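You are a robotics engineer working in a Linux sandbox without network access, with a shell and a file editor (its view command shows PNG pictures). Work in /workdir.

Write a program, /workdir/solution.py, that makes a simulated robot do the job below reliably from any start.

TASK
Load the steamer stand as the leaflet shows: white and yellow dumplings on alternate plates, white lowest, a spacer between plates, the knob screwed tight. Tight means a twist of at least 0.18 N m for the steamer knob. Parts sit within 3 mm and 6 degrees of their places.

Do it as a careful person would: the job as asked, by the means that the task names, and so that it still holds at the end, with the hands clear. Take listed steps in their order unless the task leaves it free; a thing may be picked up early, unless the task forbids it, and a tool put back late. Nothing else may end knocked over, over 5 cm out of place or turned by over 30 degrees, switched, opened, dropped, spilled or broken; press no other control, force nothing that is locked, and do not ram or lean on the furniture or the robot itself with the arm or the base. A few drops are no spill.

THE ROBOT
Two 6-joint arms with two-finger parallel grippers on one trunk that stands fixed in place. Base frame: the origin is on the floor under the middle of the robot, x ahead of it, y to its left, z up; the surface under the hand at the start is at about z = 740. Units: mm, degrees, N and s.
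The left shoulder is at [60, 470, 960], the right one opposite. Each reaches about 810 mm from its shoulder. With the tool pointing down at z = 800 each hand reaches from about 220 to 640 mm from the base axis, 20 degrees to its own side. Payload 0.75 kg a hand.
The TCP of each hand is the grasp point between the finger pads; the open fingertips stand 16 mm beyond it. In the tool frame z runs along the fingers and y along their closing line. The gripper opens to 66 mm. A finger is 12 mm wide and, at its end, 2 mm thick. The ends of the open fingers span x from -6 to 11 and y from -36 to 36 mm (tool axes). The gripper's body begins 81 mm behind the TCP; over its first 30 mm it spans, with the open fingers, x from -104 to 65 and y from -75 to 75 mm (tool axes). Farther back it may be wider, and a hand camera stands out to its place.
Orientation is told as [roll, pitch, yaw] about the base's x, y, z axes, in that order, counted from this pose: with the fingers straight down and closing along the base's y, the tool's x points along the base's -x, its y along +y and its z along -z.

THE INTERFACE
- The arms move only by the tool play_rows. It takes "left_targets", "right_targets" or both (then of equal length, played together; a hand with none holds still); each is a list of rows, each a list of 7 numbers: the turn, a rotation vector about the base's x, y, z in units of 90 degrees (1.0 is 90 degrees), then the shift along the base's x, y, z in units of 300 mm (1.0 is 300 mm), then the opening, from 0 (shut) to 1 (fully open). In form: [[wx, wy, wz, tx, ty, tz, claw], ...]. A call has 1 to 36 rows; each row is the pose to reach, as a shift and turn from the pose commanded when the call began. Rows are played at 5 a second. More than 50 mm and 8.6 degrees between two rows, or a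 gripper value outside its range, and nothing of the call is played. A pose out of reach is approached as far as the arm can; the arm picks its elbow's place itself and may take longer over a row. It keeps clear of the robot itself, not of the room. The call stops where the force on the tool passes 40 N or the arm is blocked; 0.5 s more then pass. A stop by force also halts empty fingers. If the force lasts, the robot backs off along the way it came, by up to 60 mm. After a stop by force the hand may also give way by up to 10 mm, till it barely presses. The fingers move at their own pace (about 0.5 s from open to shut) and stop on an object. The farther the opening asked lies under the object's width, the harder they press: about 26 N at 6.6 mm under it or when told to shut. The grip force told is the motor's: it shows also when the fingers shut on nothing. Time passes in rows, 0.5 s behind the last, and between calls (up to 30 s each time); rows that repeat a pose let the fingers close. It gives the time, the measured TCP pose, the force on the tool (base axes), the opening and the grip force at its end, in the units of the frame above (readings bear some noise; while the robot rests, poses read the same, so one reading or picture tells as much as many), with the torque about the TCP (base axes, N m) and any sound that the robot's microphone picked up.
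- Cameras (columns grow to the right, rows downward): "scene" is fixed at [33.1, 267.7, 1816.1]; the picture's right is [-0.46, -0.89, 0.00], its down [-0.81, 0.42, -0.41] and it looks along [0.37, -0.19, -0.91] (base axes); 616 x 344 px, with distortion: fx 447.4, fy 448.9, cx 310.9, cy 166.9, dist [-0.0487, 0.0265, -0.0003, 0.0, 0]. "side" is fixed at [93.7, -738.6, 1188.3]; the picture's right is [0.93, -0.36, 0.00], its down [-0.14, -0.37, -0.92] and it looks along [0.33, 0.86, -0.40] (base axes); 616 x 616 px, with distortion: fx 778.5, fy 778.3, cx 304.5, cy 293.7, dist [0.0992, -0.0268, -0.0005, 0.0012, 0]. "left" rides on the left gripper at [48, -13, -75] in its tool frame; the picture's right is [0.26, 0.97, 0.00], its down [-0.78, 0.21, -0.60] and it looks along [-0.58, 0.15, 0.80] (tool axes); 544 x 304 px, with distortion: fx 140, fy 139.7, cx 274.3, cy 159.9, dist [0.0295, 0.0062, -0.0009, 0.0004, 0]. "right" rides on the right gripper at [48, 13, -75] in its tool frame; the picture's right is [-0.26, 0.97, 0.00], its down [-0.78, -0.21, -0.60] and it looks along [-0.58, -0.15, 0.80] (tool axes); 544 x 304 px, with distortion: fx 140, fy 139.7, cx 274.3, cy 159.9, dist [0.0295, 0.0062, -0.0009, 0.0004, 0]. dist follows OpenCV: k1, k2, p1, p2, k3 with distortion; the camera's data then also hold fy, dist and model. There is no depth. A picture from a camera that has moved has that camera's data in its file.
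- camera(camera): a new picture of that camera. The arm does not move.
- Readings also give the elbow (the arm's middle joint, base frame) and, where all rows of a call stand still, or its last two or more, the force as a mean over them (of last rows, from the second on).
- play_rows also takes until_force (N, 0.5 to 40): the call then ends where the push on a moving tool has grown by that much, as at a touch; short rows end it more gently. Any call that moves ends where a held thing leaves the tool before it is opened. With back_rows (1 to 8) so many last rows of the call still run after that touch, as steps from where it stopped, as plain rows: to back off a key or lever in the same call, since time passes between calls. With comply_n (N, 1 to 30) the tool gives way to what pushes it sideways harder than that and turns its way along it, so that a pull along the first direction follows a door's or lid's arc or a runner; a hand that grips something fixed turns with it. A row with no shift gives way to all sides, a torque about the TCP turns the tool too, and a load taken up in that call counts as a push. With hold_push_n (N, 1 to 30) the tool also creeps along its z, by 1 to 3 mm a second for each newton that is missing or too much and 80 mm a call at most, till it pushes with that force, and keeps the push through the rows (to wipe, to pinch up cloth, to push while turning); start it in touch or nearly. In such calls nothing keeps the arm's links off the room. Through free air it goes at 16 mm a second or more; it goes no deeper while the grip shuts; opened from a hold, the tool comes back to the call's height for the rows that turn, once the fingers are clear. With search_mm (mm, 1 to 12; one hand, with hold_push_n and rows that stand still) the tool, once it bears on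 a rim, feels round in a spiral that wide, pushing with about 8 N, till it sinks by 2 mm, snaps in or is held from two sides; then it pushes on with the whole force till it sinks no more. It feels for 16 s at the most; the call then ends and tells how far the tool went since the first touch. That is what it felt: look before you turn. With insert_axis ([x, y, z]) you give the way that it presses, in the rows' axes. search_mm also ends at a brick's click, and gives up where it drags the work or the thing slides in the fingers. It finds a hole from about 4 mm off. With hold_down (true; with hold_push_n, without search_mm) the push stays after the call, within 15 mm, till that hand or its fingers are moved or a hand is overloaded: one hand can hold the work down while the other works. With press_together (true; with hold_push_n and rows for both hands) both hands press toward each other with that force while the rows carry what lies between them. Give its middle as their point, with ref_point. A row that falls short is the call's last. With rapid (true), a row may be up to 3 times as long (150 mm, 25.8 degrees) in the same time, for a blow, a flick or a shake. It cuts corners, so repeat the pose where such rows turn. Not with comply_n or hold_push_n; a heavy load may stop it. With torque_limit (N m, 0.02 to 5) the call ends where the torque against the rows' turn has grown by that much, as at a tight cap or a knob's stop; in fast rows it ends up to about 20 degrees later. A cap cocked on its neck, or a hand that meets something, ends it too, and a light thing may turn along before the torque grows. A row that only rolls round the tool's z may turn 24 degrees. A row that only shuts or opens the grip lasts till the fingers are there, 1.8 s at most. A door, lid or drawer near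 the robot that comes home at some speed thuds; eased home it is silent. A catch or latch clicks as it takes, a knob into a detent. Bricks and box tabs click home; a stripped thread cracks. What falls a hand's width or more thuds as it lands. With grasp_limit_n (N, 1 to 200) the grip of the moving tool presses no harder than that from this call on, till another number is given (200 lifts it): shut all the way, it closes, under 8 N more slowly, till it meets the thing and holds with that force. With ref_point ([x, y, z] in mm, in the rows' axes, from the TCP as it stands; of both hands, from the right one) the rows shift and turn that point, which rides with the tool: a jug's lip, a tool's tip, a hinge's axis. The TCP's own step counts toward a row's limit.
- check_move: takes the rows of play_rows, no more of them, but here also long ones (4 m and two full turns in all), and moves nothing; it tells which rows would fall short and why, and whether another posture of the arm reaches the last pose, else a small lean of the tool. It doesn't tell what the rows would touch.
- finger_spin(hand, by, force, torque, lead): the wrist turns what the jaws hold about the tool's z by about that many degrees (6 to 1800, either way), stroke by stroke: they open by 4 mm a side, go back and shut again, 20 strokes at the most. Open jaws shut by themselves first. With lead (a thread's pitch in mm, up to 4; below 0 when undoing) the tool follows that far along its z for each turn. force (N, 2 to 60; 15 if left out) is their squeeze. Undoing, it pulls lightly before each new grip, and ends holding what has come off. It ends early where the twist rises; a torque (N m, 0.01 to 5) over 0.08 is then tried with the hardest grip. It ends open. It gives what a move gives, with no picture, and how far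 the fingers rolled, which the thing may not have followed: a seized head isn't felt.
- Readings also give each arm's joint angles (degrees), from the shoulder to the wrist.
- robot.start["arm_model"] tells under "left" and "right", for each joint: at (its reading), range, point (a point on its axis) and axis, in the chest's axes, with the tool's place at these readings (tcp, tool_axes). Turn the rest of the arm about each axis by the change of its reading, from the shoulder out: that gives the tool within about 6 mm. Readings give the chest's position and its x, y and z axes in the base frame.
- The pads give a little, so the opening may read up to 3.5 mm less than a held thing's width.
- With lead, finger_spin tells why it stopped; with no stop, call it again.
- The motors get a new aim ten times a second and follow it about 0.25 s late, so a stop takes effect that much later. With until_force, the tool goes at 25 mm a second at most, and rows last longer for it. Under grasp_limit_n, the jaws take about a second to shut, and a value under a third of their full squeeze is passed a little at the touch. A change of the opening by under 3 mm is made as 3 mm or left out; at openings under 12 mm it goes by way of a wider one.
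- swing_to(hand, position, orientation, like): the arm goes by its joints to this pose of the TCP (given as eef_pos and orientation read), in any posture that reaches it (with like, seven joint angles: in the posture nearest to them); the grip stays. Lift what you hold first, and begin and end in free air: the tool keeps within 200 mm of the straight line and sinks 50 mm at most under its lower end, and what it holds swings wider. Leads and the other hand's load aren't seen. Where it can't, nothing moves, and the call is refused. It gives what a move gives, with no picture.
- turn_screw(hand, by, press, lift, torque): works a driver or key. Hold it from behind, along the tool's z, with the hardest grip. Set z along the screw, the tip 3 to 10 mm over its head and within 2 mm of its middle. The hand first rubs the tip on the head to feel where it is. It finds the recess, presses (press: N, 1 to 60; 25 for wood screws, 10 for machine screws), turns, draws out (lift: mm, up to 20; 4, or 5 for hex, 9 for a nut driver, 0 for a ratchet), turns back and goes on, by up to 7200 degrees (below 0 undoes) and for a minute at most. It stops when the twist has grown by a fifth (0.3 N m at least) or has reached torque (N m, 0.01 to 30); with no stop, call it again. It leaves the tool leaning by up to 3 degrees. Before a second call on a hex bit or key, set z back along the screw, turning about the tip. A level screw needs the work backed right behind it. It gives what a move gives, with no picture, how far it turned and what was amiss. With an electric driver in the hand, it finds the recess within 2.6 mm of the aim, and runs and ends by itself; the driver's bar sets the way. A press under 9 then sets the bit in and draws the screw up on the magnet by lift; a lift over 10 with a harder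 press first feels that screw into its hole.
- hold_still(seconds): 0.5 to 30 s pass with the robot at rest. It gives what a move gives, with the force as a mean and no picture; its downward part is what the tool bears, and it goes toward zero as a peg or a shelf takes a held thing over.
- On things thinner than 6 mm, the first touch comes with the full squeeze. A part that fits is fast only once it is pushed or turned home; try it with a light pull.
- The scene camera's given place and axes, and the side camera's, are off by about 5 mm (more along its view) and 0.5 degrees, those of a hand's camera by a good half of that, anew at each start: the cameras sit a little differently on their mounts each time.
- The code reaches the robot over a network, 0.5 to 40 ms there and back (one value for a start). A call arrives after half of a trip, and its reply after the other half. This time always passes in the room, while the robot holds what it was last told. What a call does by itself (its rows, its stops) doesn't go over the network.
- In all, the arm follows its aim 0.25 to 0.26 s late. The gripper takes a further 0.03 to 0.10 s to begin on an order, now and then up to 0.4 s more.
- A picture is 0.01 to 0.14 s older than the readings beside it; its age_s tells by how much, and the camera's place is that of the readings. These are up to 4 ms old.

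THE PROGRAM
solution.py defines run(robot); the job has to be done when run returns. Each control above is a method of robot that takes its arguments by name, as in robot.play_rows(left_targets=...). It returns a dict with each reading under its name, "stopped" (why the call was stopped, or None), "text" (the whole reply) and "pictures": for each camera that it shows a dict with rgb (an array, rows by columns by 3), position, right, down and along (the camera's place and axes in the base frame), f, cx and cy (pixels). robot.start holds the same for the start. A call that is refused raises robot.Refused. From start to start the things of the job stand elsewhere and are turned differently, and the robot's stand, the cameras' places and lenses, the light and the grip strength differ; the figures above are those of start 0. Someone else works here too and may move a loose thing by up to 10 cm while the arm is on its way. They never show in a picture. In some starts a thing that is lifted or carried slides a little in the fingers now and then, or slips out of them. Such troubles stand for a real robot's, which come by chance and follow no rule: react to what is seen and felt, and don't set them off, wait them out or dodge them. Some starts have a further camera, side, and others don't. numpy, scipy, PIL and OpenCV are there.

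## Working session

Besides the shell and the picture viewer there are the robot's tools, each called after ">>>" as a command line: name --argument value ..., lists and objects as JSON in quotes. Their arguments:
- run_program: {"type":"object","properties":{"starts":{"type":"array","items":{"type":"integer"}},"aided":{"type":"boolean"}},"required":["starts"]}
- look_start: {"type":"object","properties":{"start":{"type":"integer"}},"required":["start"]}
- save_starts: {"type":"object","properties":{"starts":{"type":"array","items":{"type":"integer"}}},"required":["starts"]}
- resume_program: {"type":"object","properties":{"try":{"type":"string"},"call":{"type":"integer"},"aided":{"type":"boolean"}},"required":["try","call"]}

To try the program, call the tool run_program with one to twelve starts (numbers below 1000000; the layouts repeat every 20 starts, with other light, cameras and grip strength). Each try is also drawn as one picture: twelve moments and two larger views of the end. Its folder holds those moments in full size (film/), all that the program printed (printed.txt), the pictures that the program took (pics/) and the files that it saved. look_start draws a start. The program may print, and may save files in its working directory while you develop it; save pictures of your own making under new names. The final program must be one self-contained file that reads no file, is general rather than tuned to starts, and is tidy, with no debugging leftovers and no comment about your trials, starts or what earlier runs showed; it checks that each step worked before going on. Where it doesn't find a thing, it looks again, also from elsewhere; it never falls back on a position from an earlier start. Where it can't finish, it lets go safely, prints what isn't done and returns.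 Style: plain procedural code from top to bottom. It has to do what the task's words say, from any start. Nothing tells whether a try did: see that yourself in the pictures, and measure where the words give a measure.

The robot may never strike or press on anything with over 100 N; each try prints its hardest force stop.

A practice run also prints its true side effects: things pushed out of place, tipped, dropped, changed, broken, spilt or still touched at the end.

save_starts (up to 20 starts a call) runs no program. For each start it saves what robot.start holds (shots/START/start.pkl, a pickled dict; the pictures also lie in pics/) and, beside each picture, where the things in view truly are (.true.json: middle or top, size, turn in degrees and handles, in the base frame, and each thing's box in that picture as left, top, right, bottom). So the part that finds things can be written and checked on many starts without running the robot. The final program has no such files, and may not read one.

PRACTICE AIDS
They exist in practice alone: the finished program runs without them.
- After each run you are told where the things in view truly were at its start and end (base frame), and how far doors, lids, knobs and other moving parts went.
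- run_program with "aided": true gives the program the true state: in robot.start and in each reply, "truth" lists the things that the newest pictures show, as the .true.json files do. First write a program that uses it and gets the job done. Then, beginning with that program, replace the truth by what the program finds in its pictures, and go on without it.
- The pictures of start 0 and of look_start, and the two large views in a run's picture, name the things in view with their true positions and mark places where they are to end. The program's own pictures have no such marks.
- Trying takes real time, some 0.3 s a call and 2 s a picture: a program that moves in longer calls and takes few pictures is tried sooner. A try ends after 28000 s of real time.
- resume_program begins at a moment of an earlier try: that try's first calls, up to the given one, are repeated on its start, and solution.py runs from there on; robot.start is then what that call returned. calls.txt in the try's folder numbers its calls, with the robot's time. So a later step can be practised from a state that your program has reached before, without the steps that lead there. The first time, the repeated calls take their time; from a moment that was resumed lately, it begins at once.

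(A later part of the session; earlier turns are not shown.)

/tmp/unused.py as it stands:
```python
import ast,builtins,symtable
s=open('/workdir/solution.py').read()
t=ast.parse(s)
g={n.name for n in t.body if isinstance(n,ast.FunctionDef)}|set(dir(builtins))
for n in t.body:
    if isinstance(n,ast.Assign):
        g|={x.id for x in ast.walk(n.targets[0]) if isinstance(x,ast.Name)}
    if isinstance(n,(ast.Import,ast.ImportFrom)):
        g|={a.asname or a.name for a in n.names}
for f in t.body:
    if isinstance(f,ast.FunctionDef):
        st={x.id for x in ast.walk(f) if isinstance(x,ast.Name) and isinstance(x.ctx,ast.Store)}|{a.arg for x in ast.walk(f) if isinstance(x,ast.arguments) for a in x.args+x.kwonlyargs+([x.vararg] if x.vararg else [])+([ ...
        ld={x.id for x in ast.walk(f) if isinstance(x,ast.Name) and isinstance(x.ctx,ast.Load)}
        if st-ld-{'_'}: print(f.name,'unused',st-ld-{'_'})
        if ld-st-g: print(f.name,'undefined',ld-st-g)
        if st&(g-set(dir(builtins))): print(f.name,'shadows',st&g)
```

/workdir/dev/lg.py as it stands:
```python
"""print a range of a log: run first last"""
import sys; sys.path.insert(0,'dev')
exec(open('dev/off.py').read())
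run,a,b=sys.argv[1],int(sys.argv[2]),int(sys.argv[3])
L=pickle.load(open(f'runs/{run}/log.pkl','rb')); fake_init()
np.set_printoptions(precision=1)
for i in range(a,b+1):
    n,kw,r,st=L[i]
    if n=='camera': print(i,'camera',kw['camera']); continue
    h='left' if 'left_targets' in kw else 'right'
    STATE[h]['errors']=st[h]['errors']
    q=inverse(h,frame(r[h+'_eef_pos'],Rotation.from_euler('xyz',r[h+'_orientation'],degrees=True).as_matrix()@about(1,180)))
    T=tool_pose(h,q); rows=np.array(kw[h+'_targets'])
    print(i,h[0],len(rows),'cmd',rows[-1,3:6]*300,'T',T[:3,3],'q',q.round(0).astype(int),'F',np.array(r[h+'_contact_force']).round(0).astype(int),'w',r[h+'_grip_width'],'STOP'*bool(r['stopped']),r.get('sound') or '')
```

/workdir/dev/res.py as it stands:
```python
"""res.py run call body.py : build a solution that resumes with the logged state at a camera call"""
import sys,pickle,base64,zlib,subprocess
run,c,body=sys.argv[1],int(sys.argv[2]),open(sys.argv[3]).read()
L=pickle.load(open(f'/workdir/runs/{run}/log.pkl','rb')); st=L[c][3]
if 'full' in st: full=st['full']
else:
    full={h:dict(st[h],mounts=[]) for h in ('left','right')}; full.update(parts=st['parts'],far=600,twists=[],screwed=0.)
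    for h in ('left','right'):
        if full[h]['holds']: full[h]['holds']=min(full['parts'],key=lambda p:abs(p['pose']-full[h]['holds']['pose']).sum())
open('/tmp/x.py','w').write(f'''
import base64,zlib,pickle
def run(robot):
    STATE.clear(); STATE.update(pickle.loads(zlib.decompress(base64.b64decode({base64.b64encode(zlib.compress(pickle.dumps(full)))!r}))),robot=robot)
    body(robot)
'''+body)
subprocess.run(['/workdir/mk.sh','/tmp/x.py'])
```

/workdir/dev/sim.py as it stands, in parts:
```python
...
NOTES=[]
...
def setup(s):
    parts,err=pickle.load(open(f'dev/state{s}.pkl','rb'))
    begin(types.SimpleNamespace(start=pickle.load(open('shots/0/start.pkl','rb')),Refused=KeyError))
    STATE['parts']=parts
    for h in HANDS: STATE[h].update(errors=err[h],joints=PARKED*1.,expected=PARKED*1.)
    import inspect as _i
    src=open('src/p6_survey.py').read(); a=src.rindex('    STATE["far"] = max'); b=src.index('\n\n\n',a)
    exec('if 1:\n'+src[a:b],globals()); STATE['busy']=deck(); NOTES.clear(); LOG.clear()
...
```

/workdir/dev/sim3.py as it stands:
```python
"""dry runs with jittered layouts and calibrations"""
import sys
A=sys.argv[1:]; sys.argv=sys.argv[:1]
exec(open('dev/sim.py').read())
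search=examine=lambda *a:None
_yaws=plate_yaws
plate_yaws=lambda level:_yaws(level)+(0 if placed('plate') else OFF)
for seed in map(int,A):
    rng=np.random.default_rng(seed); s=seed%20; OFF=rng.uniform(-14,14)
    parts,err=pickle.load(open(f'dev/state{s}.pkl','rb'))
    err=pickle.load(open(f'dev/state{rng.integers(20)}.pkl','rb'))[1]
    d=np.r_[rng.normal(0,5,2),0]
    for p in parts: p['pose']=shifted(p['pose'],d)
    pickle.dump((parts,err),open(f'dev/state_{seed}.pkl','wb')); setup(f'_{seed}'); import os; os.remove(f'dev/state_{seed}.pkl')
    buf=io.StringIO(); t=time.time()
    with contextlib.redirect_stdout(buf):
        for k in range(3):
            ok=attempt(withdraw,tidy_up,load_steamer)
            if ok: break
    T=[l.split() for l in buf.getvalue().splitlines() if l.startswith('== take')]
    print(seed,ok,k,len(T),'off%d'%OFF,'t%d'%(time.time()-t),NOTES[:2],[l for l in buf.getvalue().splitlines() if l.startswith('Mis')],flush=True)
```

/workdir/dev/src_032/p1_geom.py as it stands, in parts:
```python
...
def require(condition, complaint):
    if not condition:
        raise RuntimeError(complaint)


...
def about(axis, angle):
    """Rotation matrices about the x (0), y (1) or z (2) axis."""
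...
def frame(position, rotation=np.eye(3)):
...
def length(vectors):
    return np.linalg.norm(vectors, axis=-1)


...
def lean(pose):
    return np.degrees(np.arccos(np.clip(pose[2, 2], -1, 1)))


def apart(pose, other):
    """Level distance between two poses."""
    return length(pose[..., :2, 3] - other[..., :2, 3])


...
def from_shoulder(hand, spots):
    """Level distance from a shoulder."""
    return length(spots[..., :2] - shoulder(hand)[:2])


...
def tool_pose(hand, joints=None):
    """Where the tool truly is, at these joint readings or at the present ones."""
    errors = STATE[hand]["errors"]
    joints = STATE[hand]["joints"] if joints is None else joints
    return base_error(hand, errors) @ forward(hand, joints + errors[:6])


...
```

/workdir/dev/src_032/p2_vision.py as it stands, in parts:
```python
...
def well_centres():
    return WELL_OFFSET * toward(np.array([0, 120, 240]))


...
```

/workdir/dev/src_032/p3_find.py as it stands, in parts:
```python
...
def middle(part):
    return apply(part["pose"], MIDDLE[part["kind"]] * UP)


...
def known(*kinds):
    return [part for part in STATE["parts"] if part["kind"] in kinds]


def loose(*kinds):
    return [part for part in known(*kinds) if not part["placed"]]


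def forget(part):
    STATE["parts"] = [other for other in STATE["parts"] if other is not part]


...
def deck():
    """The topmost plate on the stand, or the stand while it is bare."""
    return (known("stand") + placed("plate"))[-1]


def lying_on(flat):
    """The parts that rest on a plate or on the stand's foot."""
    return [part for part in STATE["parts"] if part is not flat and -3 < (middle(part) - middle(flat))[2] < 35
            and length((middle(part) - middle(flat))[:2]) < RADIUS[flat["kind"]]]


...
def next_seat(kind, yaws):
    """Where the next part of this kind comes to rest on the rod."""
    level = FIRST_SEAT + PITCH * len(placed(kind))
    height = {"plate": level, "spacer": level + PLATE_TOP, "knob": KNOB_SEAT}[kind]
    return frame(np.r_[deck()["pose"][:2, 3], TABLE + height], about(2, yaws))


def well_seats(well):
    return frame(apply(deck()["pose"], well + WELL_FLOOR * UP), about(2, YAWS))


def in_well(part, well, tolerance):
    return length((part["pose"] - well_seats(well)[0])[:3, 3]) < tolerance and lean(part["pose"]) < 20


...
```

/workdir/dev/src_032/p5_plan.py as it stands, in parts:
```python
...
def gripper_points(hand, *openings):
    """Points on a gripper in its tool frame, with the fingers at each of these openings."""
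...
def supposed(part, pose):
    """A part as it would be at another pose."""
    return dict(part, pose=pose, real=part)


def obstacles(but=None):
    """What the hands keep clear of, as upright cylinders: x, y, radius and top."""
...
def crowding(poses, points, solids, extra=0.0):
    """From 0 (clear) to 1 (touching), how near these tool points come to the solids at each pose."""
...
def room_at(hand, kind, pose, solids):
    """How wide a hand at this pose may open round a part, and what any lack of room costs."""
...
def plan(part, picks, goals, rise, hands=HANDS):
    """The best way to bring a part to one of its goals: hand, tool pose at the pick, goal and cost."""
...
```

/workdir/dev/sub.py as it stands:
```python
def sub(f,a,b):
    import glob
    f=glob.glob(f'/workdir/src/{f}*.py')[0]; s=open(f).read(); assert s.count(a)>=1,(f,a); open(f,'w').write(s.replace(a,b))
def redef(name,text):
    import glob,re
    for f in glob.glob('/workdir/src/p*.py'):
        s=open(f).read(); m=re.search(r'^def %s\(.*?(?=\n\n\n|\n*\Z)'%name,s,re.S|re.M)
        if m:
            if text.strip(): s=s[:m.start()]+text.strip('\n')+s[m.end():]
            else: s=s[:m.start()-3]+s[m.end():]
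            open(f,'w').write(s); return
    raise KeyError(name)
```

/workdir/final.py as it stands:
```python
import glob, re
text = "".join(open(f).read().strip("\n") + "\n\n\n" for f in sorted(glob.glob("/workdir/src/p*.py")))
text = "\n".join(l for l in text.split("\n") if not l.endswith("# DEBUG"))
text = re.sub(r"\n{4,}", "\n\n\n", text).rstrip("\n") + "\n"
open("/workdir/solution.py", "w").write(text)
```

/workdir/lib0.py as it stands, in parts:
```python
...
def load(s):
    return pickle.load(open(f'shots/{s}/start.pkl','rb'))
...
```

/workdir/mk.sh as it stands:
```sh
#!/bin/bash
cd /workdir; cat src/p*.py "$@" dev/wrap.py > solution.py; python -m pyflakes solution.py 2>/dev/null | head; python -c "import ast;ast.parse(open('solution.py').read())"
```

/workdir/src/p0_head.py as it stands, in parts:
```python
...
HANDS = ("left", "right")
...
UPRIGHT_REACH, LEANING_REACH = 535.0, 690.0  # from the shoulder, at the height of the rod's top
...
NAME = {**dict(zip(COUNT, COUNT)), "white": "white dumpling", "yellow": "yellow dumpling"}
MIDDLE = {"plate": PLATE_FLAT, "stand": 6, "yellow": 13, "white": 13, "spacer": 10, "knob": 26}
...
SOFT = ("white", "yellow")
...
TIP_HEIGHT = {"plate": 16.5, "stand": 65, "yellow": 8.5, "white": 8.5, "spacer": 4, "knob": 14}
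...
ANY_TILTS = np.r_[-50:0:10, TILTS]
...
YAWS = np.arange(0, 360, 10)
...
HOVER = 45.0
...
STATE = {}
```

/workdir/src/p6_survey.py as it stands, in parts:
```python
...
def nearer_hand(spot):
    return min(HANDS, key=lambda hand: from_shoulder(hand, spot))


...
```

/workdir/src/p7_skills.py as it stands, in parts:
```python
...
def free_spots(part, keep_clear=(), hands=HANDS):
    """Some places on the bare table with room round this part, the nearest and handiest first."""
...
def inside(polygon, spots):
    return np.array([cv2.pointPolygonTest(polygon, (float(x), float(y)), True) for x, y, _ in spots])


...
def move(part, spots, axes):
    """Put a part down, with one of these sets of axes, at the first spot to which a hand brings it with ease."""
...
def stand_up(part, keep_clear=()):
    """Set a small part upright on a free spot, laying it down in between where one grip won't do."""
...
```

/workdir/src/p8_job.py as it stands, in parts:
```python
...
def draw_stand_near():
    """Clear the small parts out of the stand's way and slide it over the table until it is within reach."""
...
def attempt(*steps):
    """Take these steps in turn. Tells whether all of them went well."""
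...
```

```bash
cd /workdir && python - <<'EOF'
import sys; sys.path.insert(0,'dev')
from sub import sub, redef
sub('p0','TIP_HEIGHT = {"plate": 16.5, "stand": 65,','TIP_HEIGHT = {"plate": 16.5, "stand": 110,')
EOF
cat > dev/n1.py <<'EOF'
def body(robot):
    print('OK', attempt(withdraw, look_around, tidy_up, draw_stand_near))
    print('STAND', middle(deck()))
EOF
python dev/res.py 033_start97 148 dev/n1.py
```

```text
(no output)
```

>>> resume_program --try "033_start97" --call 148

```text
start 97: the program ran to its end; ended at 358 s after 46 calls; force stops 0; side effects: none; picture: runs/034_start97/film.png
truly, at the start (base frame, mm): steamer stand middle [566.0, -9.0, 826.0], turned -89.0 degrees; steamer plate middle [416.0, 175.0, 754.0], turned -90.0 degrees; white dumpling middle [478.0, -149.0, 759.0], turned 27.0 degrees; white dumpling middle [480.0, -209.0, 759.0], turned 53.0 degrees; white dumpling middle [481.0, -265.0, 759.0], turned -49.0 degrees; brass spacer middle [462.0, -64.0, 750.0], turned -65.0 degrees; steamer plate middle [594.0, 171.0, 754.0], turned -70.0 degrees; yellow dumpling middle [591.0, -144.0, 759.0], turned 5.0 degrees; yellow dumpling middle [593.0, -201.0, 759.0], turned -155.0 degrees; yellow dumpling middle [596.0, -260.0, 759.0], turned 125.0 degrees; brass spacer middle [359.0, 19.0, 750.0], turned -61.0 degrees; steamer plate middle [416.0, 355.0, 754.0], turned -40.0 degrees; white dumpling middle [535.0, -147.0, 759.0], turned -119.0 degrees; white dumpling middle [536.0, -204.0, 759.0], turned 15.0 degrees; white dumpling middle [538.0, -261.0, 759.0], turned 55.0 degrees; brass spacer middle [452.0, 25.0, 750.0], turned -125.0 degrees
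truly, at the end (base frame, mm): steamer stand middle [398.0, -37.0, 826.0], turned -101.0 degrees; steamer plate middle [416.0, 175.0, 754.0], turned -90.0 degrees; white dumpling middle [478.0, -149.0, 759.0], turned 27.0 degrees; white dumpling middle [480.0, -209.0, 759.0], turned 53.0 degrees; white dumpling middle [481.0, -265.0, 759.0], turned -49.0 degrees; brass spacer middle [358.0, -151.0, 750.0], turned -97.0 degrees; steamer plate middle [594.0, 171.0, 754.0], turned -70.0 degrees; yellow dumpling middle [591.0, -144.0, 759.0], turned 5.0 degrees; yellow dumpling middle [593.0, -201.0, 759.0], turned -155.0 degrees; yellow dumpling middle [596.0, -260.0, 759.0], turned 125.0 degrees; brass spacer middle [356.0, 88.0, 750.0], turned -40.0 degrees; steamer plate middle [416.0, 355.0, 754.0], turned -40.0 degrees; white dumpling middle [535.0, -147.0, 759.0], turned -119.0 degrees; white dumpling middle [536.0, -204.0, 759.0], turned 15.0 degrees; white dumpling middle [538.0, -261.0, 759.0], turned 55.0 degrees; brass spacer middle [494.0, 108.0, 750.0], turned -115.0 degrees
OK True
STAND [396.74 -43.85 745.71]
calls 47 pics 11 cpu 1
```

```bash
cd /workdir && cut -c1-150 runs/034_start97/trace.txt | tail -n 14; python dev/lg.py 034_start97 13 46 | cut -c1-130
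```

```text
stand shift [607.68   8.35 745.71] [387.68 -46.65 740.  ]
== take stand 23 left head -20 tilt 65
  locate 24 left stand [612.71   5.94 739.65] [ 5.03 -2.41] yaw 0.0 score 0.64 share 0.80 
== take stand 25 left head -20 tilt 65
  locate 26 left stand [612.76   5.95 739.62] [0.05 0.01] yaw 0.0 score 0.67 share 0.78 
  width 7.8
  locate 35 left stand [562.76  -2.92 739.69] [13.28  3.29] yaw 0.0 score 0.69 share 0.60 
stand shift [562.76  -2.92 745.71] [387.76 -47.92 740.  ]
== take stand 36 left head -30 tilt 47
  locate 37 left stand [563.74  -2.88 739.69] [0.99 0.04] yaw 0.0 score 0.45 share 0.62 
  width 7.4
  locate 46 left stand [396.74 -43.85 739.7 ] [8.98 4.07] yaw 0.0 score 0.56 share 0.66 
OK True
STAND [396.74 -43.85 745.71]
13 camera left
14 l 7 cmd [   0.7   -0.  -112.1] T [647.   17.2 870.7] q [  43   60   50  -73   24 -101] F [ 3 -3  4] w 31.9  
15 l 3 cmd [ 1.3  0.8 -3.6] T [646.8  17.2 867.3] q [ 43  60  50 -75  23 -99] F [ 2 -3  3] w 31.9  
16 l 3 cmd [ 2.3 -1.6 -1.7] T [647.8  16.9 857.4] q [ 43  62  50 -77  23 -98] F [-12  10   8] w 31.9  
17 l 3 cmd [0. 0. 0.] T [647.8  16.6 857.5] q [ 43  61  49 -76  23 -98] F [-10   8   6] w 7.4  
18 l 10 cmd [-58.4 -16.5  26.4] T [596.2   9.8 859.3] q [ 48  54  64 -93  27 -77] F [ 16 -14 -10] w 7.8  
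19 l 3 cmd [0. 0. 0.] T [591.3   4.9 859.1] q [ 49  54  65 -94  27 -77] F [ 12 -13  -9] w 31.6  
20 l 6 cmd [ 0.8  7.3 93.1] T [592.    3.4 947.3] q [  48   46   62  -73   29 -100] F [-1  0 -7] w 31.6  
21 l 2 cmd [0. 0. 0.] T [593.    4.2 948.8] q [  48   46   62  -72   29 -100] F [-1  2 -7] w 65.7  
22 camera left
23 l 3 cmd [ 6.3  7.8 -4.9] T [599.2  11.3 949.1] q [  47   46   62  -72   28 -100] F [ 13 -16  -6] w 31.6  
24 camera left
25 l 3 cmd [  6.9  -4.3 -26.2] T [602.8  11.4 945.6] q [  47   46   62  -73   27 -100] F [-13  13   3] w 31.6  
26 camera left
27 l 6 cmd [  1.8  -4.5 -62.6] T [604.8   8.3 884.8] q [ 47  53  62 -86  25 -86] F [-9  8  5] w 31.6  
28 l 3 cmd [ -2.4   1.5 -21.3] T [605.    9.2 866.5] q [ 47  54  62 -89  25 -82] F [-1  2  4] w 31.6  
29 l 3 cmd [-0.8 -0.9 -7.1] T [604.6   8.7 860.2] q [ 47  55  62 -93  25 -79] F [ 3 -4  3] w 31.6  
30 l 3 cmd [0. 0. 0.] T [604.2   8.4 860.1] q [ 47  55  62 -92  25 -79] F [-2  4  4] w 7.8  
31 l 11 cmd [-61.5 -15.6  30.3] T [546.9   1.2 861.9] q [  53   49   75 -101   31  -67] F [ 13 -12  -8] w 7.8  
32 l 3 cmd [0. 0. 0.] T [542.   -3.7 863.4] q [  53   49   75 -101   31  -66] F [  8 -10  -8] w 31.6  
33 l 6 cmd [ 1.   5.8 94.7] T [541.5  -5.1 953. ] q [ 53  40  72 -81  31 -89] F [-1  0 -7] w 31.6  
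34 l 2 cmd [0. 0. 0.] T [541.7  -4.6 953.3] q [ 53  40  72 -81  32 -89] F [-1  1 -7] w 65.7  
35 camera left
36 l 6 cmd [ 14.5   7.7 -34.5] T [556.5   0.5 951.5] q [  47   42   58  -24   37 -150] F [-15  16  -3] w 31.6  
37 camera left
38 l 7 cmd [ -0.4  -0.  -70.6] T [558.1   0.2 884.8] q [  47   47   63  -31   29 -144] F [ 2 -3  4] w 31.6  
39 l 3 cmd [ -0.6   0.  -13.7] T [558.1   1.3 872.5] q [  47   48   64  -32   27 -142] F [ 4 -4  4] w 31.6  
40 l 3 cmd [-1.  -0.8 -8.4] T [557.3   1.5 863. ] q [  47   48   64  -33   26 -141] F [ 2 -5  4] w 31.6  
41 l 3 cmd [0. 0. 0.] T [556.8   1.  862.7] q [  47   48   64  -33   26 -141] F [ 0 -1  3] w 7.4  
42 l 25 cmd [-173.8  -49.1   25.5] T [385.9 -39.5 863.8] q [ 66  37  86 -62  31 -98] F [  9 -12  -6] w 7.4  
43 l 3 cmd [0. 0. 0.] T [379.9 -42.6 863.3] q [ 66  37  86 -63  31 -97] F [  6 -12  -5] w 32.5  
44 l 6 cmd [-1.5  4.2 92.2] T [379.6 -42.5 953.6] q [  66   29   82  -48   39 -115] F [ 0  1 -7] w 32.5  
45 l 2 cmd [0. 0. 0.] T [379.3 -42.2 954.1] q [  66   29   81  -47   39 -116] F [-1  2 -7] w 66.0  
46 camera left
```

```bash
cd /workdir && python - <<'EOF'
import sys; sys.path.insert(0,'dev')
from sub import sub, redef
sub('p0','"stand": 110,','"stand": 65,')
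sub('p5','def grasps(part, tilts):','''def tip_height(part):
    """How far above its foot the fingertips take a part. At arm's length they reach only high up on the rod."""
    higher = np.clip(1.5 * (arm_length(part) - LEANING_REACH - 30), 0, 50)
    return TIP_HEIGHT[part["kind"]] + higher * (part["kind"] == "stand")


def grasps(part, tilts):''')
sub('p5','spot[2] + TIP_HEIGHT[kind] - MIDDLE[kind]','spot[2] + tip_height(part) - MIDDLE[kind]')
sub('p5','part["pose"][2, 3] - TIP_HEIGHT[part["kind"]] if on_stand','part["pose"][2, 3] - tip_height(part) if on_stand')
redef('nearer_hand','')
sub('p1','def elbow(hand, joints):','''def nearer_hand(spot):
    return min(HANDS, key=lambda hand: from_shoulder(hand, spot))


def arm_length(part):
    """How far the nearer arm has to reach for a part."""
    return min(from_shoulder(hand, part["pose"][:3, 3]) for hand in HANDS)


def elbow(hand, joints):''')
sub('p8','from_shoulder(nearer_hand(middle(top)), middle(top)) > LEANING_REACH + 20','arm_length(top) > LEANING_REACH + 20')
sub('p8','if apart(frame(spot), deck()["pose"]) < 12:','if apart(frame(spot), deck()["pose"]) < 9:')
EOF
(python dev/sim4.py 37 57 77 97 117 137 157 177 35 55 66 86 106 126 > /tmp/a.txt & python dev/sim4.py $(seq 1000 1019) > /tmp/b.txt; wait); cat /tmp/a.txt /tmp/b.txt | cut -c1-150
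```

```text
37  743>534 kn sp sp sp st65 st47 l e53 b22 l e57 b23
57  743>532 kn sp sp sp st65 st47 r e53 b17 r e60 b24
77  757>537 kn sp sp sp st65 st47 r e45 b20 r e54 b27
97  738>537 kn sp sp sp st65 st47 r e56 b17 r e62 b23
117  731>535 kn sp sp sp st65 st47 r e59 b16 r e59 b32
137  745>535 kn sp sp sp st65 st47 l e51 b23 l e57 b24
157  724>535 kn sp sp sp st65 st47 l e61 b23 l e64 b21 touch@48 spacer [ 390. -215.  761.] touch@49 spacer [ 390. -215.  760.]
177  750>535 kn sp sp sp st65 st47 r e49 b19 r e57 b26
35  727>533 kn sp sp st65 st47 l e60 b22 l e62 b21
55  717>534 kn sp sp st65 st47 r e63 b24 r e65 b36
66  742>534 kn sp st65 st47 r e51 b24 r e63 b27
86  698>532 kn sp st47 r e59 b24
106  702>532 kn sp st47 r e57 b26
126  690>534 kn sp st47 l e66 b18
1000  558>535 st47 l e82 b45
1001  660>534 kn st47 l e72 b22
1002  570>534 kn sp sp st47 l e80 b51
1003  524>531 st47 r e74 b32
1004  637>531 st47 r e72 b38
1005  703>532 kn st47 l e55 b23
1006  617>533 kn sp sp st47 l e80 b35
1007  627>534 sp kn st47 r e78 b35
1008  692>528 kn sp sp st47 r e61 b25
1009  549>534 kn sp st47 l e93 b41
1010  612>531 kn st47 l e82 b32
1011  475>521 sp st47 r e104 b53
1012  601>534 kn st47 r e79 b43
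1013  721>533 kn sp st65 st47 r e62 b23 r e67 b34
1014  627>534 st47 r e71 b45
1015  631>534 kn sp sp st47 r e77 b34
1016  622>532 sp st47 l e78 b35
1017  739>537 kn sp sp sp st65 st47 l e55 b22 l e59 b22
1018  536>533 sp sp st47 r e90 b50
1019  660>533 kn sp sp st47 r e61 b40
```

```bash
cd /workdir && (python dev/sim3.py $(seq 200 219) > /tmp/c.txt & python dev/sim3.py $(seq 220 235) 237 257 277 297 > /tmp/d.txt; wait); cat /tmp/c.txt /tmp/d.txt | sed 's/ \[\] \[\]//' | cut -c1-200 | tr '\n' ';'
```

```text
200 True 0 21 off4 t14;201 True 0 22 off13 t12;202 True 0 23 off-4 t12;203 True 0 21 off7 t12;204 True 0 21 off1 t11;205 True 0 23 off11 t13;206 True 0 24 off10 t12;207 True 0 23 off-6 t13;208 True 0 25 off12 t11;209 True 0 22 off-6 t12;210 True 0 23 off6 t13;211 True 0 22 off-1 t10;212 True 0 23 off2 t12;213 True 0 24 off4 t12;214 True 0 21 off-11 t11;215 True 0 25 off11 t12;216 True 0 22 off11 t14;217 True 0 25 off10 t12;218 True 0 23 off13 t13;219 True 0 24 off5 t13;220 True 0 22 off10 t13;221 True 0 22 off-1 t11;222 True 0 23 off-3 t12;223 True 0 21 off10 t12;224 True 0 21 off1 t12;225 True 0 23 off2 t12;226 True 0 24 off4 t12;227 True 0 23 off0 t12;228 True 0 25 off4 t12;229 True 0 22 off10 t12;230 True 0 23 off-13 t12;231 True 0 22 off1 t10;232 True 0 21 off2 t11;233 True 0 24 off-11 t14;234 True 0 21 off8 t11;235 True 0 25 off0 t11;237 True 0 26 off0 t13 ['touch@48 spacer [ 396. -217.  761.]', 'touch@49 spacer [ 396. -217.  760.]'] [];257 True 0 25 off6 t13;277 True 0 25 off0 t12;297 True 0 25 off-11 t12;
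```

```bash
cd /workdir && cat > dev/m7.py <<'EOF'
exec(open('dev/sim.py').read().split("if __name__")[0])
_play=play
def play(hand,path,**o):
    n=len(NOTES); r=_play(hand,path,**o)
    if len(NOTES)>n:
        arm=STATE[hand]; part=arm['holds'] or STATE['busy']; pts=gripper_points(hand,max(arm['opening'],18))
        for s in obstacles(part):
            c=crowding([tool_pose(hand)],pts,s[None])[0]
            if c>.3: print(s.round(),c,arm['opening'],180-lean(tool_pose(hand)),file=sys.stderr)
    return r
setup(17)
with contextlib.redirect_stdout(io.StringIO()): draw_stand_near()
EOF
python dev/m7.py; grep -n -A5 -m1 'take plate' runs/033_start117/trace.txt | cut -c1-140
```

```text
51:== take plate 193 left head 10 tilt 47
52-  locate 195 left plate [416.97 167.95 740.38] [-0.19 -0.4 ] yaw -0.7 score 0.94 share 0.99 
53-  width 18.0
54-  gauge 201 [0.2  0.13 0.26] [-0.25  0.25  0.1 ] share 0.89 0.89 width 18.0
55-  gauge 204 [ 0.04 -0.08 -0.01] [0.06 0.27 0.13] share 0.95 0.95 width 18.0
56-  watch 208 0.72 0.72[ 385. -189.    9.  760.] 1.0 0.0 30.0
[ 385. -189.    9.  760.] 1.0 24.0 30.0
```

```bash
cd /workdir && python - <<'EOF'
import sys; sys.path.insert(0,'dev')
from sub import sub, redef
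sub('p5','''                cost += crowded.get(key, np.inf)
''','''                cost += crowded.get(key, np.inf)
            if held and cost < best[3]:
                cost += 5 * np.isinf(room_at(hand, part["kind"], places[i, j], solids)[1])
''')
EOF
python dev/m7.py; cat > dev/n2.py <<'EOF'
def body(robot):
    global free_spots
    keep=free_spots; free_spots=lambda *a,**k:[]
    STATE['left']['source']=SRC
    print('OK', attempt(withdraw)); free_spots=keep
    print('OK', attempt(look_around), [middle(p) for p in loose('plate')][0])
EOF
python - <<'EOF'
exec(open('/workdir/dev/off.py').read())
L=pickle.load(open('/workdir/dev/slim/033_start117.pkl','rb'))
STATE.update(L[201][3]['full']); a=L[200][3]['left']
T=tool_pose('left',a['joints']); print(T[:3,3],a['holds']['pose'][:3,3])
open('/workdir/dev/n2.py','a').write('SRC=(np.array(%r),np.array(%r))\n'%(T.tolist(),a['holds']['pose'].tolist()))
EOF
python dev/res.py 033_start117 204 dev/n2.py
```

```text
[410.4  166.05 770.89] [416.97 167.95 740.26]
```

>>> resume_program --try "033_start117" --call 204

```text
start 117: the program ran to its end; ended at 423 s after 16 calls; force stops 0; side effects: none; picture: runs/035_start117/film.png
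truly, at the start (base frame, mm): steamer stand middle [566.0, -9.0, 826.0], turned -89.0 degrees; steamer plate middle [416.0, 175.0, 754.0], turned -90.0 degrees; white dumpling middle [478.0, -149.0, 759.0], turned 27.0 degrees; white dumpling middle [480.0, -209.0, 759.0], turned 53.0 degrees; white dumpling middle [481.0, -265.0, 759.0], turned -49.0 degrees; brass spacer middle [462.0, -64.0, 750.0], turned -65.0 degrees; steamer plate middle [594.0, 171.0, 754.0], turned -70.0 degrees; yellow dumpling middle [591.0, -144.0, 759.0], turned 5.0 degrees; yellow dumpling middle [593.0, -201.0, 759.0], turned -155.0 degrees; yellow dumpling middle [596.0, -260.0, 759.0], turned 125.0 degrees; brass spacer middle [359.0, 19.0, 750.0], turned -61.0 degrees; steamer plate middle [416.0, 355.0, 754.0], turned -40.0 degrees; white dumpling middle [535.0, -147.0, 759.0], turned -119.0 degrees; white dumpling middle [536.0, -204.0, 759.0], turned 15.0 degrees; white dumpling middle [538.0, -261.0, 759.0], turned 55.0 degrees; brass spacer middle [452.0, 25.0, 750.0], turned -125.0 degrees
truly, at the end (base frame, mm): steamer stand middle [414.0, -36.0, 826.0], turned -88.0 degrees; steamer plate middle [416.0, 175.0, 754.0], turned -90.0 degrees; white dumpling middle [478.0, -149.0, 759.0], turned 27.0 degrees; white dumpling middle [480.0, -209.0, 759.0], turned 53.0 degrees; white dumpling middle [481.0, -265.0, 759.0], turned -49.0 degrees; brass spacer middle [358.0, -152.0, 750.0], turned -105.0 degrees; steamer plate middle [594.0, 171.0, 754.0], turned -70.0 degrees; yellow dumpling middle [591.0, -144.0, 759.0], turned 5.0 degrees; yellow dumpling middle [593.0, -201.0, 759.0], turned -155.0 degrees; yellow dumpling middle [596.0, -260.0, 759.0], turned 125.0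 degrees; brass spacer middle [355.0, 88.0, 750.0], turned -40.0 degrees; steamer plate middle [416.0, 355.0, 754.0], turned -40.0 degrees; white dumpling middle [535.0, -147.0, 759.0], turned -119.0 degrees; white dumpling middle [536.0, -204.0, 759.0], turned 15.0 degrees; white dumpling middle [538.0, -261.0, 759.0], turned 55.0 degrees; brass spacer middle [494.0, 108.0, 750.0], turned -116.0 degrees
OK True
OK True [416.82 168.79 754.26]
calls 17 pics 4 cpu 1
```

```bash
cd /workdir && cat > dev/n3.py <<'EOF'
def body(robot):
    for k in known('knob'): forget(k)
    STATE['busy']=deck(); STATE['right']['holds']=None
    for _ in range(4):
        done=attempt(withdraw, look_around, tidy_up, load_steamer)
        print('OK',done)
        if done: break
        STATE["failed"] += [tool_pose(hand) for hand in HANDS]
    attempt(withdraw, clear_hands)
EOF
python dev/res.py 033_start77 768 dev/n3.py
```

```text
(no output)
```

>>> resume_program --try "033_start77" --call 768

```text
start 77: the program ran to its end; ended at 1369 s after 91 calls; force stops 0; side effects: none; picture: runs/036_start77/film.png
truly, at the start (base frame, mm): steamer stand middle [566.0, -9.0, 826.0], turned -89.0 degrees; steamer plate middle [416.0, 175.0, 754.0], turned -90.0 degrees; white dumpling middle [478.0, -149.0, 759.0], turned 27.0 degrees; white dumpling middle [480.0, -209.0, 759.0], turned 53.0 degrees; white dumpling middle [481.0, -265.0, 759.0], turned -49.0 degrees; brass spacer middle [462.0, -64.0, 750.0], turned -65.0 degrees; steamer plate middle [594.0, 171.0, 754.0], turned -70.0 degrees; yellow dumpling middle [591.0, -144.0, 759.0], turned 5.0 degrees; yellow dumpling middle [593.0, -201.0, 759.0], turned -155.0 degrees; yellow dumpling middle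 [596.0, -260.0, 759.0], turned 125.0 degrees; brass spacer middle [359.0, 19.0, 750.0], turned -61.0 degrees; steamer plate middle [416.0, 355.0, 754.0], turned -40.0 degrees; white dumpling middle [535.0, -147.0, 759.0], turned -119.0 degrees; white dumpling middle [536.0, -204.0, 759.0], turned 15.0 degrees; white dumpling middle [538.0, -261.0, 759.0], turned 55.0 degrees; brass spacer middle [452.0, 25.0, 750.0], turned -125.0 degrees
truly, at the end (base frame, mm): steamer stand middle [413.0, -33.0, 826.0], turned -91.0 degrees; steamer plate middle [413.0, -33.0, 763.0], turned -146.0 degrees; white dumpling middle [437.0, -67.0, 769.0], turned 21.0 degrees; white dumpling middle [431.0, 5.0, 768.0], turned 128.0 degrees; white dumpling middle [436.0, -66.0, 853.0], turned -21.0 degrees; brass spacer middle [413.0, -32.0, 872.0], turned -81.0 degrees; steamer plate middle [413.0, -33.0, 889.0], turned -86.0 degrees; yellow dumpling middle [455.0, -30.0, 810.0], turned 47.0 degrees; yellow dumpling middle [389.0, 3.0, 810.0], turned -135.0 degrees; yellow dumpling middle [389.0, 2.0, 894.0], turned 177.0 degrees; brass spacer middle [413.0, -33.0, 788.0], turned -75.0 degrees; steamer plate middle [413.0, -33.0, 805.0], turned -86.0 degrees; white dumpling middle [370.0, -35.0, 768.0], turned -106.0 degrees; white dumpling middle [431.0, 7.0, 852.0], turned 36.0 degrees; white dumpling middle [370.0, -36.0, 852.0], turned 85.0 degrees; brass spacer middle [413.0, -33.0, 830.0], turned -164.0 degrees
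Mishap: no hand gets at the knob.
OK False
Mishap: no hand gets at the knob.
OK False
Mishap: no hand gets at the knob.
OK False
Mishap: no hand gets at the knob.
OK False
calls 92 pics 27 cpu 32
```

```bash
cd /workdir && python - <<'EOF'
import sys; sys.path.insert(0,'dev')
from sub import sub, redef
sub('p8','''    """Slide the stand away from a part that no hand gets at beside it."""
''','''    """Free a part that no hand gets at: take the dumpling next to it off the plate, or slide the stand away."""
    cargo = sorted(lying_on(deck()), key=lambda other: length(middle(other) - middle(part)))
    neighbours = [other for other in cargo if other["kind"] in SOFT and other["placed"]]
    if neighbours and cargo[0] is part and not part["placed"]:
        stand_up(neighbours[0])
        return
''')
EOF
cat > dev/m8.py <<'EOF'
exec(open('dev/sim.py').read().split("if __name__")[0])
setup(17); search=examine=lambda *a:None
L=pickle.load(open('runs/036_start77/log.pkl','rb')); STATE.update([l[3]['full'] for l in L if l[0]=='camera'][-1]); STATE['failed']=[]
k=known('knob')[0]; print(k['pose'][:3,3],lean(k['pose']))
print(attempt(withdraw,tidy_up,load_steamer),NOTES)
EOF
python dev/m8.py | grep -v '^  ' | cut -c1-300
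```

```text
[424.64 111.96 740.  ] 8.537736462515939e-07
Mishap: no hand gets at the knob.
False []
```

```bash
cd /workdir && grep -v 'yellow\|plate' runs/036_start77/trace.txt | cut -c1-170 | head -24
```

```text
  on the rod? knob -0.0719379
  find knob (429,-3,900)0.55L77 (293,89,760)0.28L88 (287,91,743)0.19L90
  examine 25 knob 4 [426.74 -12.85 884.54] 889.3 [429.12  -4.41 900.4 ] lean 75 head 74 best 0.67 up 0.39 score 0.42
== take knob 26 left head 74 tilt -40
  locate 28 left knob [421.62 -33.38 893.58] [-0.73 -4.83] yaw 84.2 score 0.73 share 0.69 lean 74
  width 26.5
  gauge 34 [ 0.47  0.33 -3.09] [0.1  0.59 0.07] share 0.89 0.92 width 26.5
  gauge 37 [ 0.77 -0.06 -1.58] [ 0.02 -0.41  0.01] share 0.97 0.97 width 26.5
  set down [-0.26 -0.19  0.09]
  locate 43 left knob [424.39 112.68 740.01] [-0.29  1.31] yaw -2.8 score 0.92 share 1.00 
Mishap: no hand gets at the knob.
OK False
  locate 54 left knob [424.52 112.04 740.02] [ 0.13 -0.65] yaw -2.8 score 0.88 share 0.96 
stagger -3.2552845961963612
  width 17.1
Mishap: no hand gets at the knob.
OK False
  locate 78 left knob [424.64 111.96 740.  ] [ 0.12 -0.07] yaw -2.8 score 0.91 share 0.94 
Mishap: no hand gets at the knob.
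OK False
  locate 89 left knob [424.69 111.77 740.09] [ 0.05 -0.2 ] yaw -2.8 score 0.88 share 0.89 
Mishap: no hand gets at the knob.
OK False
```

```bash
cd /workdir && cat > dev/m9.py <<'EOF'
exec(open('dev/sim.py').read().split("if __name__")[0])
setup(17); search=examine=lambda *a:None
L=pickle.load(open('runs/036_start77/log.pkl','rb')); STATE.update([l[3]['full'] for l in L if l[0]=='camera'][-1]); STATE['failed']=[]
k=known('knob')[0]; dest=frame([395,-200,740],about(2,YAWS))
for x in range(620,330,-30):
    row=''
    for y in range(80,-240,-30):
        s=np.array([x,y,740.])
        if length((s-middle(deck()))[:2])<105 or inside(STATE['tray'],[s])[0]>-20: row+=' ..'; continue
        a=plan(k,grasps(k,ANY_TILTS),frame(s,about(2,YAWS)),HOVER)[0]; t=supposed(k,frame(s)); b=plan(t,grasps(t,ANY_TILTS),dest,HOVER)[0]
        row+=' '+(a or '-')[0]+(b or '-')[0]
    print(x,row,flush=True)
print([s[:2].round() for s in free_spots(k,hands=['right'])])
print([s[:2].round() for s in free_spots(supposed(k,next_seat('knob',0)))])
EOF
timeout 570 python dev/m9.py | sed 's/array//g'
```

```text
620  l- l- l- -- -r -r .. .. .. .. ..
590  l- l- l- l- -r -r .. .. .. .. ..
560  l- l- l- l- -r -r .. .. .. .. ..
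530  l- l- l- -- -- -r .. .. .. .. ..
500  l- l- l- .. .. .. .. .. .. .. ..
470  l- l- .. .. .. .. .. .. .. .. ..
440  l- .. .. .. .. .. .. .. .. .. ..
410  l- .. .. .. .. .. .. .. -r -r -r
380  lr .. .. .. .. .. .. .. -r -r -r
350  lr lr .. .. .. .. .. -r -r -r -r
[([385., 111.]), ([415., 111.]), ([ 395., -179.]), ([385., 141.]), ([455., 101.]), ([365.,  91.]), ([515.,  71.]), ([565., -59.])]
[([555.,   1.]), ([545.,  31.]), ([365.,  91.]), ([485.,  91.]), ([565., -29.]), ([375., 151.]), ([535.,  71.]), ([605.,  21.])]
```

```bash
cd /workdir && python - <<'EOF'
import sys; sys.path.insert(0,'dev')
from sub import sub, redef
redef('hand_over','''
def hand_over(part, goals, rise, tilts, hands):
    """Bring a part to where a hand that gets at its goals can take it: into an empty well or onto the table.

    If no hand gets it there in one go, it changes hands on the way.
    """
    there, axes, handy = supposed(part, goals[0]), about(2, YAWS), []
    hand = plan(there, grasps(there, tilts), goals[:1], rise, hands)[0]
    require(hand, f"no hand gets at the place for the {NAME[part['kind']]}")
    wells = [well_seats(well)[0, :3, 3] for well in well_centres()
             if part["kind"] in SOFT and not any(in_well(other, well, 30) for other in lying_on(deck()))]
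    spots = free_spots(part, hands=[hand])
    for spot in sorted(wells, key=lambda spot: length(spot - middle(part))) + spots:
        there = supposed(part, frame(spot))
        if plan(there, grasps(there, tilts), goals, rise, hands)[0]:
            handy.append(spot)
            if move(part, [spot], axes):
                return
    for spot in spots + free_spots(part) if handy else ():
        there = supposed(part, frame(spot))
        if plan(there, grasps(there, ANY_TILTS), frame(handy[0], axes), HOVER)[0] and move(part, [spot], axes):
            move(part, handy, axes)
            return
''')
EOF
time python dev/m8.py | grep -v '^  ' | cut -c1-300
```

```text
[424.64 111.96 740.  ] 8.537736462515939e-07
== take knob 1 left head -100 tilt 20
== take knob 13 right head -160 tilt -50
== take knob 29 right head 60 tilt 0
True []
real	0m3.841s
user	0m3.757s
sys	0m0.292s
```

```bash
cd /workdir && python dev/res.py 033_start77 768 dev/n3.py
```

```text
(no output)
```

>>> resume_program --try "033_start77" --call 768

```text
start 77: the program ran to its end; ended at 1503 s after 227 calls; force stops 0; side effects: none; picture: runs/037_start77/film.png
truly, at the start (base frame, mm): steamer stand middle [566.0, -9.0, 826.0], turned -89.0 degrees; steamer plate middle [416.0, 175.0, 754.0], turned -90.0 degrees; white dumpling middle [478.0, -149.0, 759.0], turned 27.0 degrees; white dumpling middle [480.0, -209.0, 759.0], turned 53.0 degrees; white dumpling middle [481.0, -265.0, 759.0], turned -49.0 degrees; brass spacer middle [462.0, -64.0, 750.0], turned -65.0 degrees; steamer plate middle [594.0, 171.0, 754.0], turned -70.0 degrees; yellow dumpling middle [591.0, -144.0, 759.0], turned 5.0 degrees; yellow dumpling middle [593.0, -201.0, 759.0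], turned -155.0 degrees; yellow dumpling middle [596.0, -260.0, 759.0], turned 125.0 degrees; brass spacer middle [359.0, 19.0, 750.0], turned -61.0 degrees; steamer plate middle [416.0, 355.0, 754.0], turned -40.0 degrees; white dumpling middle [535.0, -147.0, 759.0], turned -119.0 degrees; white dumpling middle [536.0, -204.0, 759.0], turned 15.0 degrees; white dumpling middle [538.0, -261.0, 759.0], turned 55.0 degrees; brass spacer middle [452.0, 25.0, 750.0], turned -125.0 degrees
truly, at the end (base frame, mm): steamer stand middle [414.0, -37.0, 826.0], turned -104.0 degrees; steamer plate middle [414.0, -37.0, 763.0], turned -159.0 degrees; white dumpling middle [430.0, -75.0, 768.0], turned 8.0 degrees; white dumpling middle [441.0, -4.0, 768.0], turned 115.0 degrees; white dumpling middle [429.0, -74.0, 852.0], turned -31.0 degrees; steamer plate middle [414.0, -37.0, 889.0], turned -97.0 degrees; yellow dumpling middle [458.0, -42.0, 810.0], turned 32.0 degrees; yellow dumpling middle [401.0, 6.0, 810.0], turned -147.0 degrees; yellow dumpling middle [398.0, 2.0, 894.0], turned 167.0 degrees; steamer plate middle [414.0, -37.0, 805.0], turned -99.0 degrees; white dumpling middle [372.0, -29.0, 768.0], turned -120.0 degrees; white dumpling middle [442.0, -2.0, 852.0], turned 20.0 degrees; white dumpling middle [373.0, -28.0, 852.0], turned 71.0 degrees; steamer plate middle [414.0, -37.0, 847.0], turned -38.0 degrees; yellow dumpling middle [390.0, -68.0, 810.0], turned 41.0 degrees; yellow dumpling middle [457.0, -41.0, 894.0], turned -31.0 degrees
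OK True
calls 228 pics 33 cpu 31
```

```bash
cd /workdir && grep 'take\|Mishap' runs/037_start77/trace.txt | cut -c1-100; grep screwed runs/037_start77/trace.txt | tail -n 6 | cut -c1-110; python final.py; python /tmp/unused.py; awk 'length>120{print NR": "length}' solution.py; cp -r src dev/src_038; (python dev/sim3.py $(seq 300 309) > /tmp/c.txt & python dev/sim3.py $(seq 310 319) > /tmp/d.txt; wait); cat /tmp/c.txt /tmp/d.txt | sed 's/ \[\] \[\]//' | cut -c1-200 | tr '\n' ';'; ./mk.sh
```

```text
== take knob 26 left head -104 tilt 47
== take knob 45 left head -100 tilt 20
== take knob 65 right head 20 tilt 47
== take knob 86 right head -50 tilt 0
  screwed 1788 0.05 0.01 [406.98 -40.   932.63] [5.5, 8.7, 3.7] 26.5
  screwed 1812 0.07 0.03 [407.96 -39.7  932.18] [-2.7, -1.4, 1.1] 26.5
  screwed 1836 0.10 0.06 [409.23 -40.21 932.28] [-0.3, 0.8, 2.2] 26.5
  screwed 1858 0.11 0.07 [411.87 -42.93 932.57] [-5.4, -7.4, -0.6] 26.5
  screwed 1882 0.28 0.25 [413.42 -44.3  937.23] [4.8, 5.0, 10.5] 26.3
  screwed 1890 0.29 0.25 [413.12 -44.4  937.25] [9.0, 11.2, 12.4] 26.3
300 True 0 21 off4 t12;301 True 0 22 off-2 t10;302 True 0 23 off7 t10;303 True 0 21 off-7 t10;304 True 0 21 off1 t10;305 True 0 22 off6 t10;306 True 0 24 off-12 t11;307 True 0 23 off3 t10;308 True 0 25 off5 t10;309 True 0 22 off-7 t11;310 True 0 22 off0 t9;311 True 0 22 off-9 t10;312 True 0 23 off1 t10;313 True 0 24 off3 t10;314 True 0 21 off11 t10;315 True 0 25 off7 t11;316 True 0 22 off13 t14;317 True 0 25 off12 t11;318 True 0 23 off12 t12;319 True 0 25 off-8 t14;
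```

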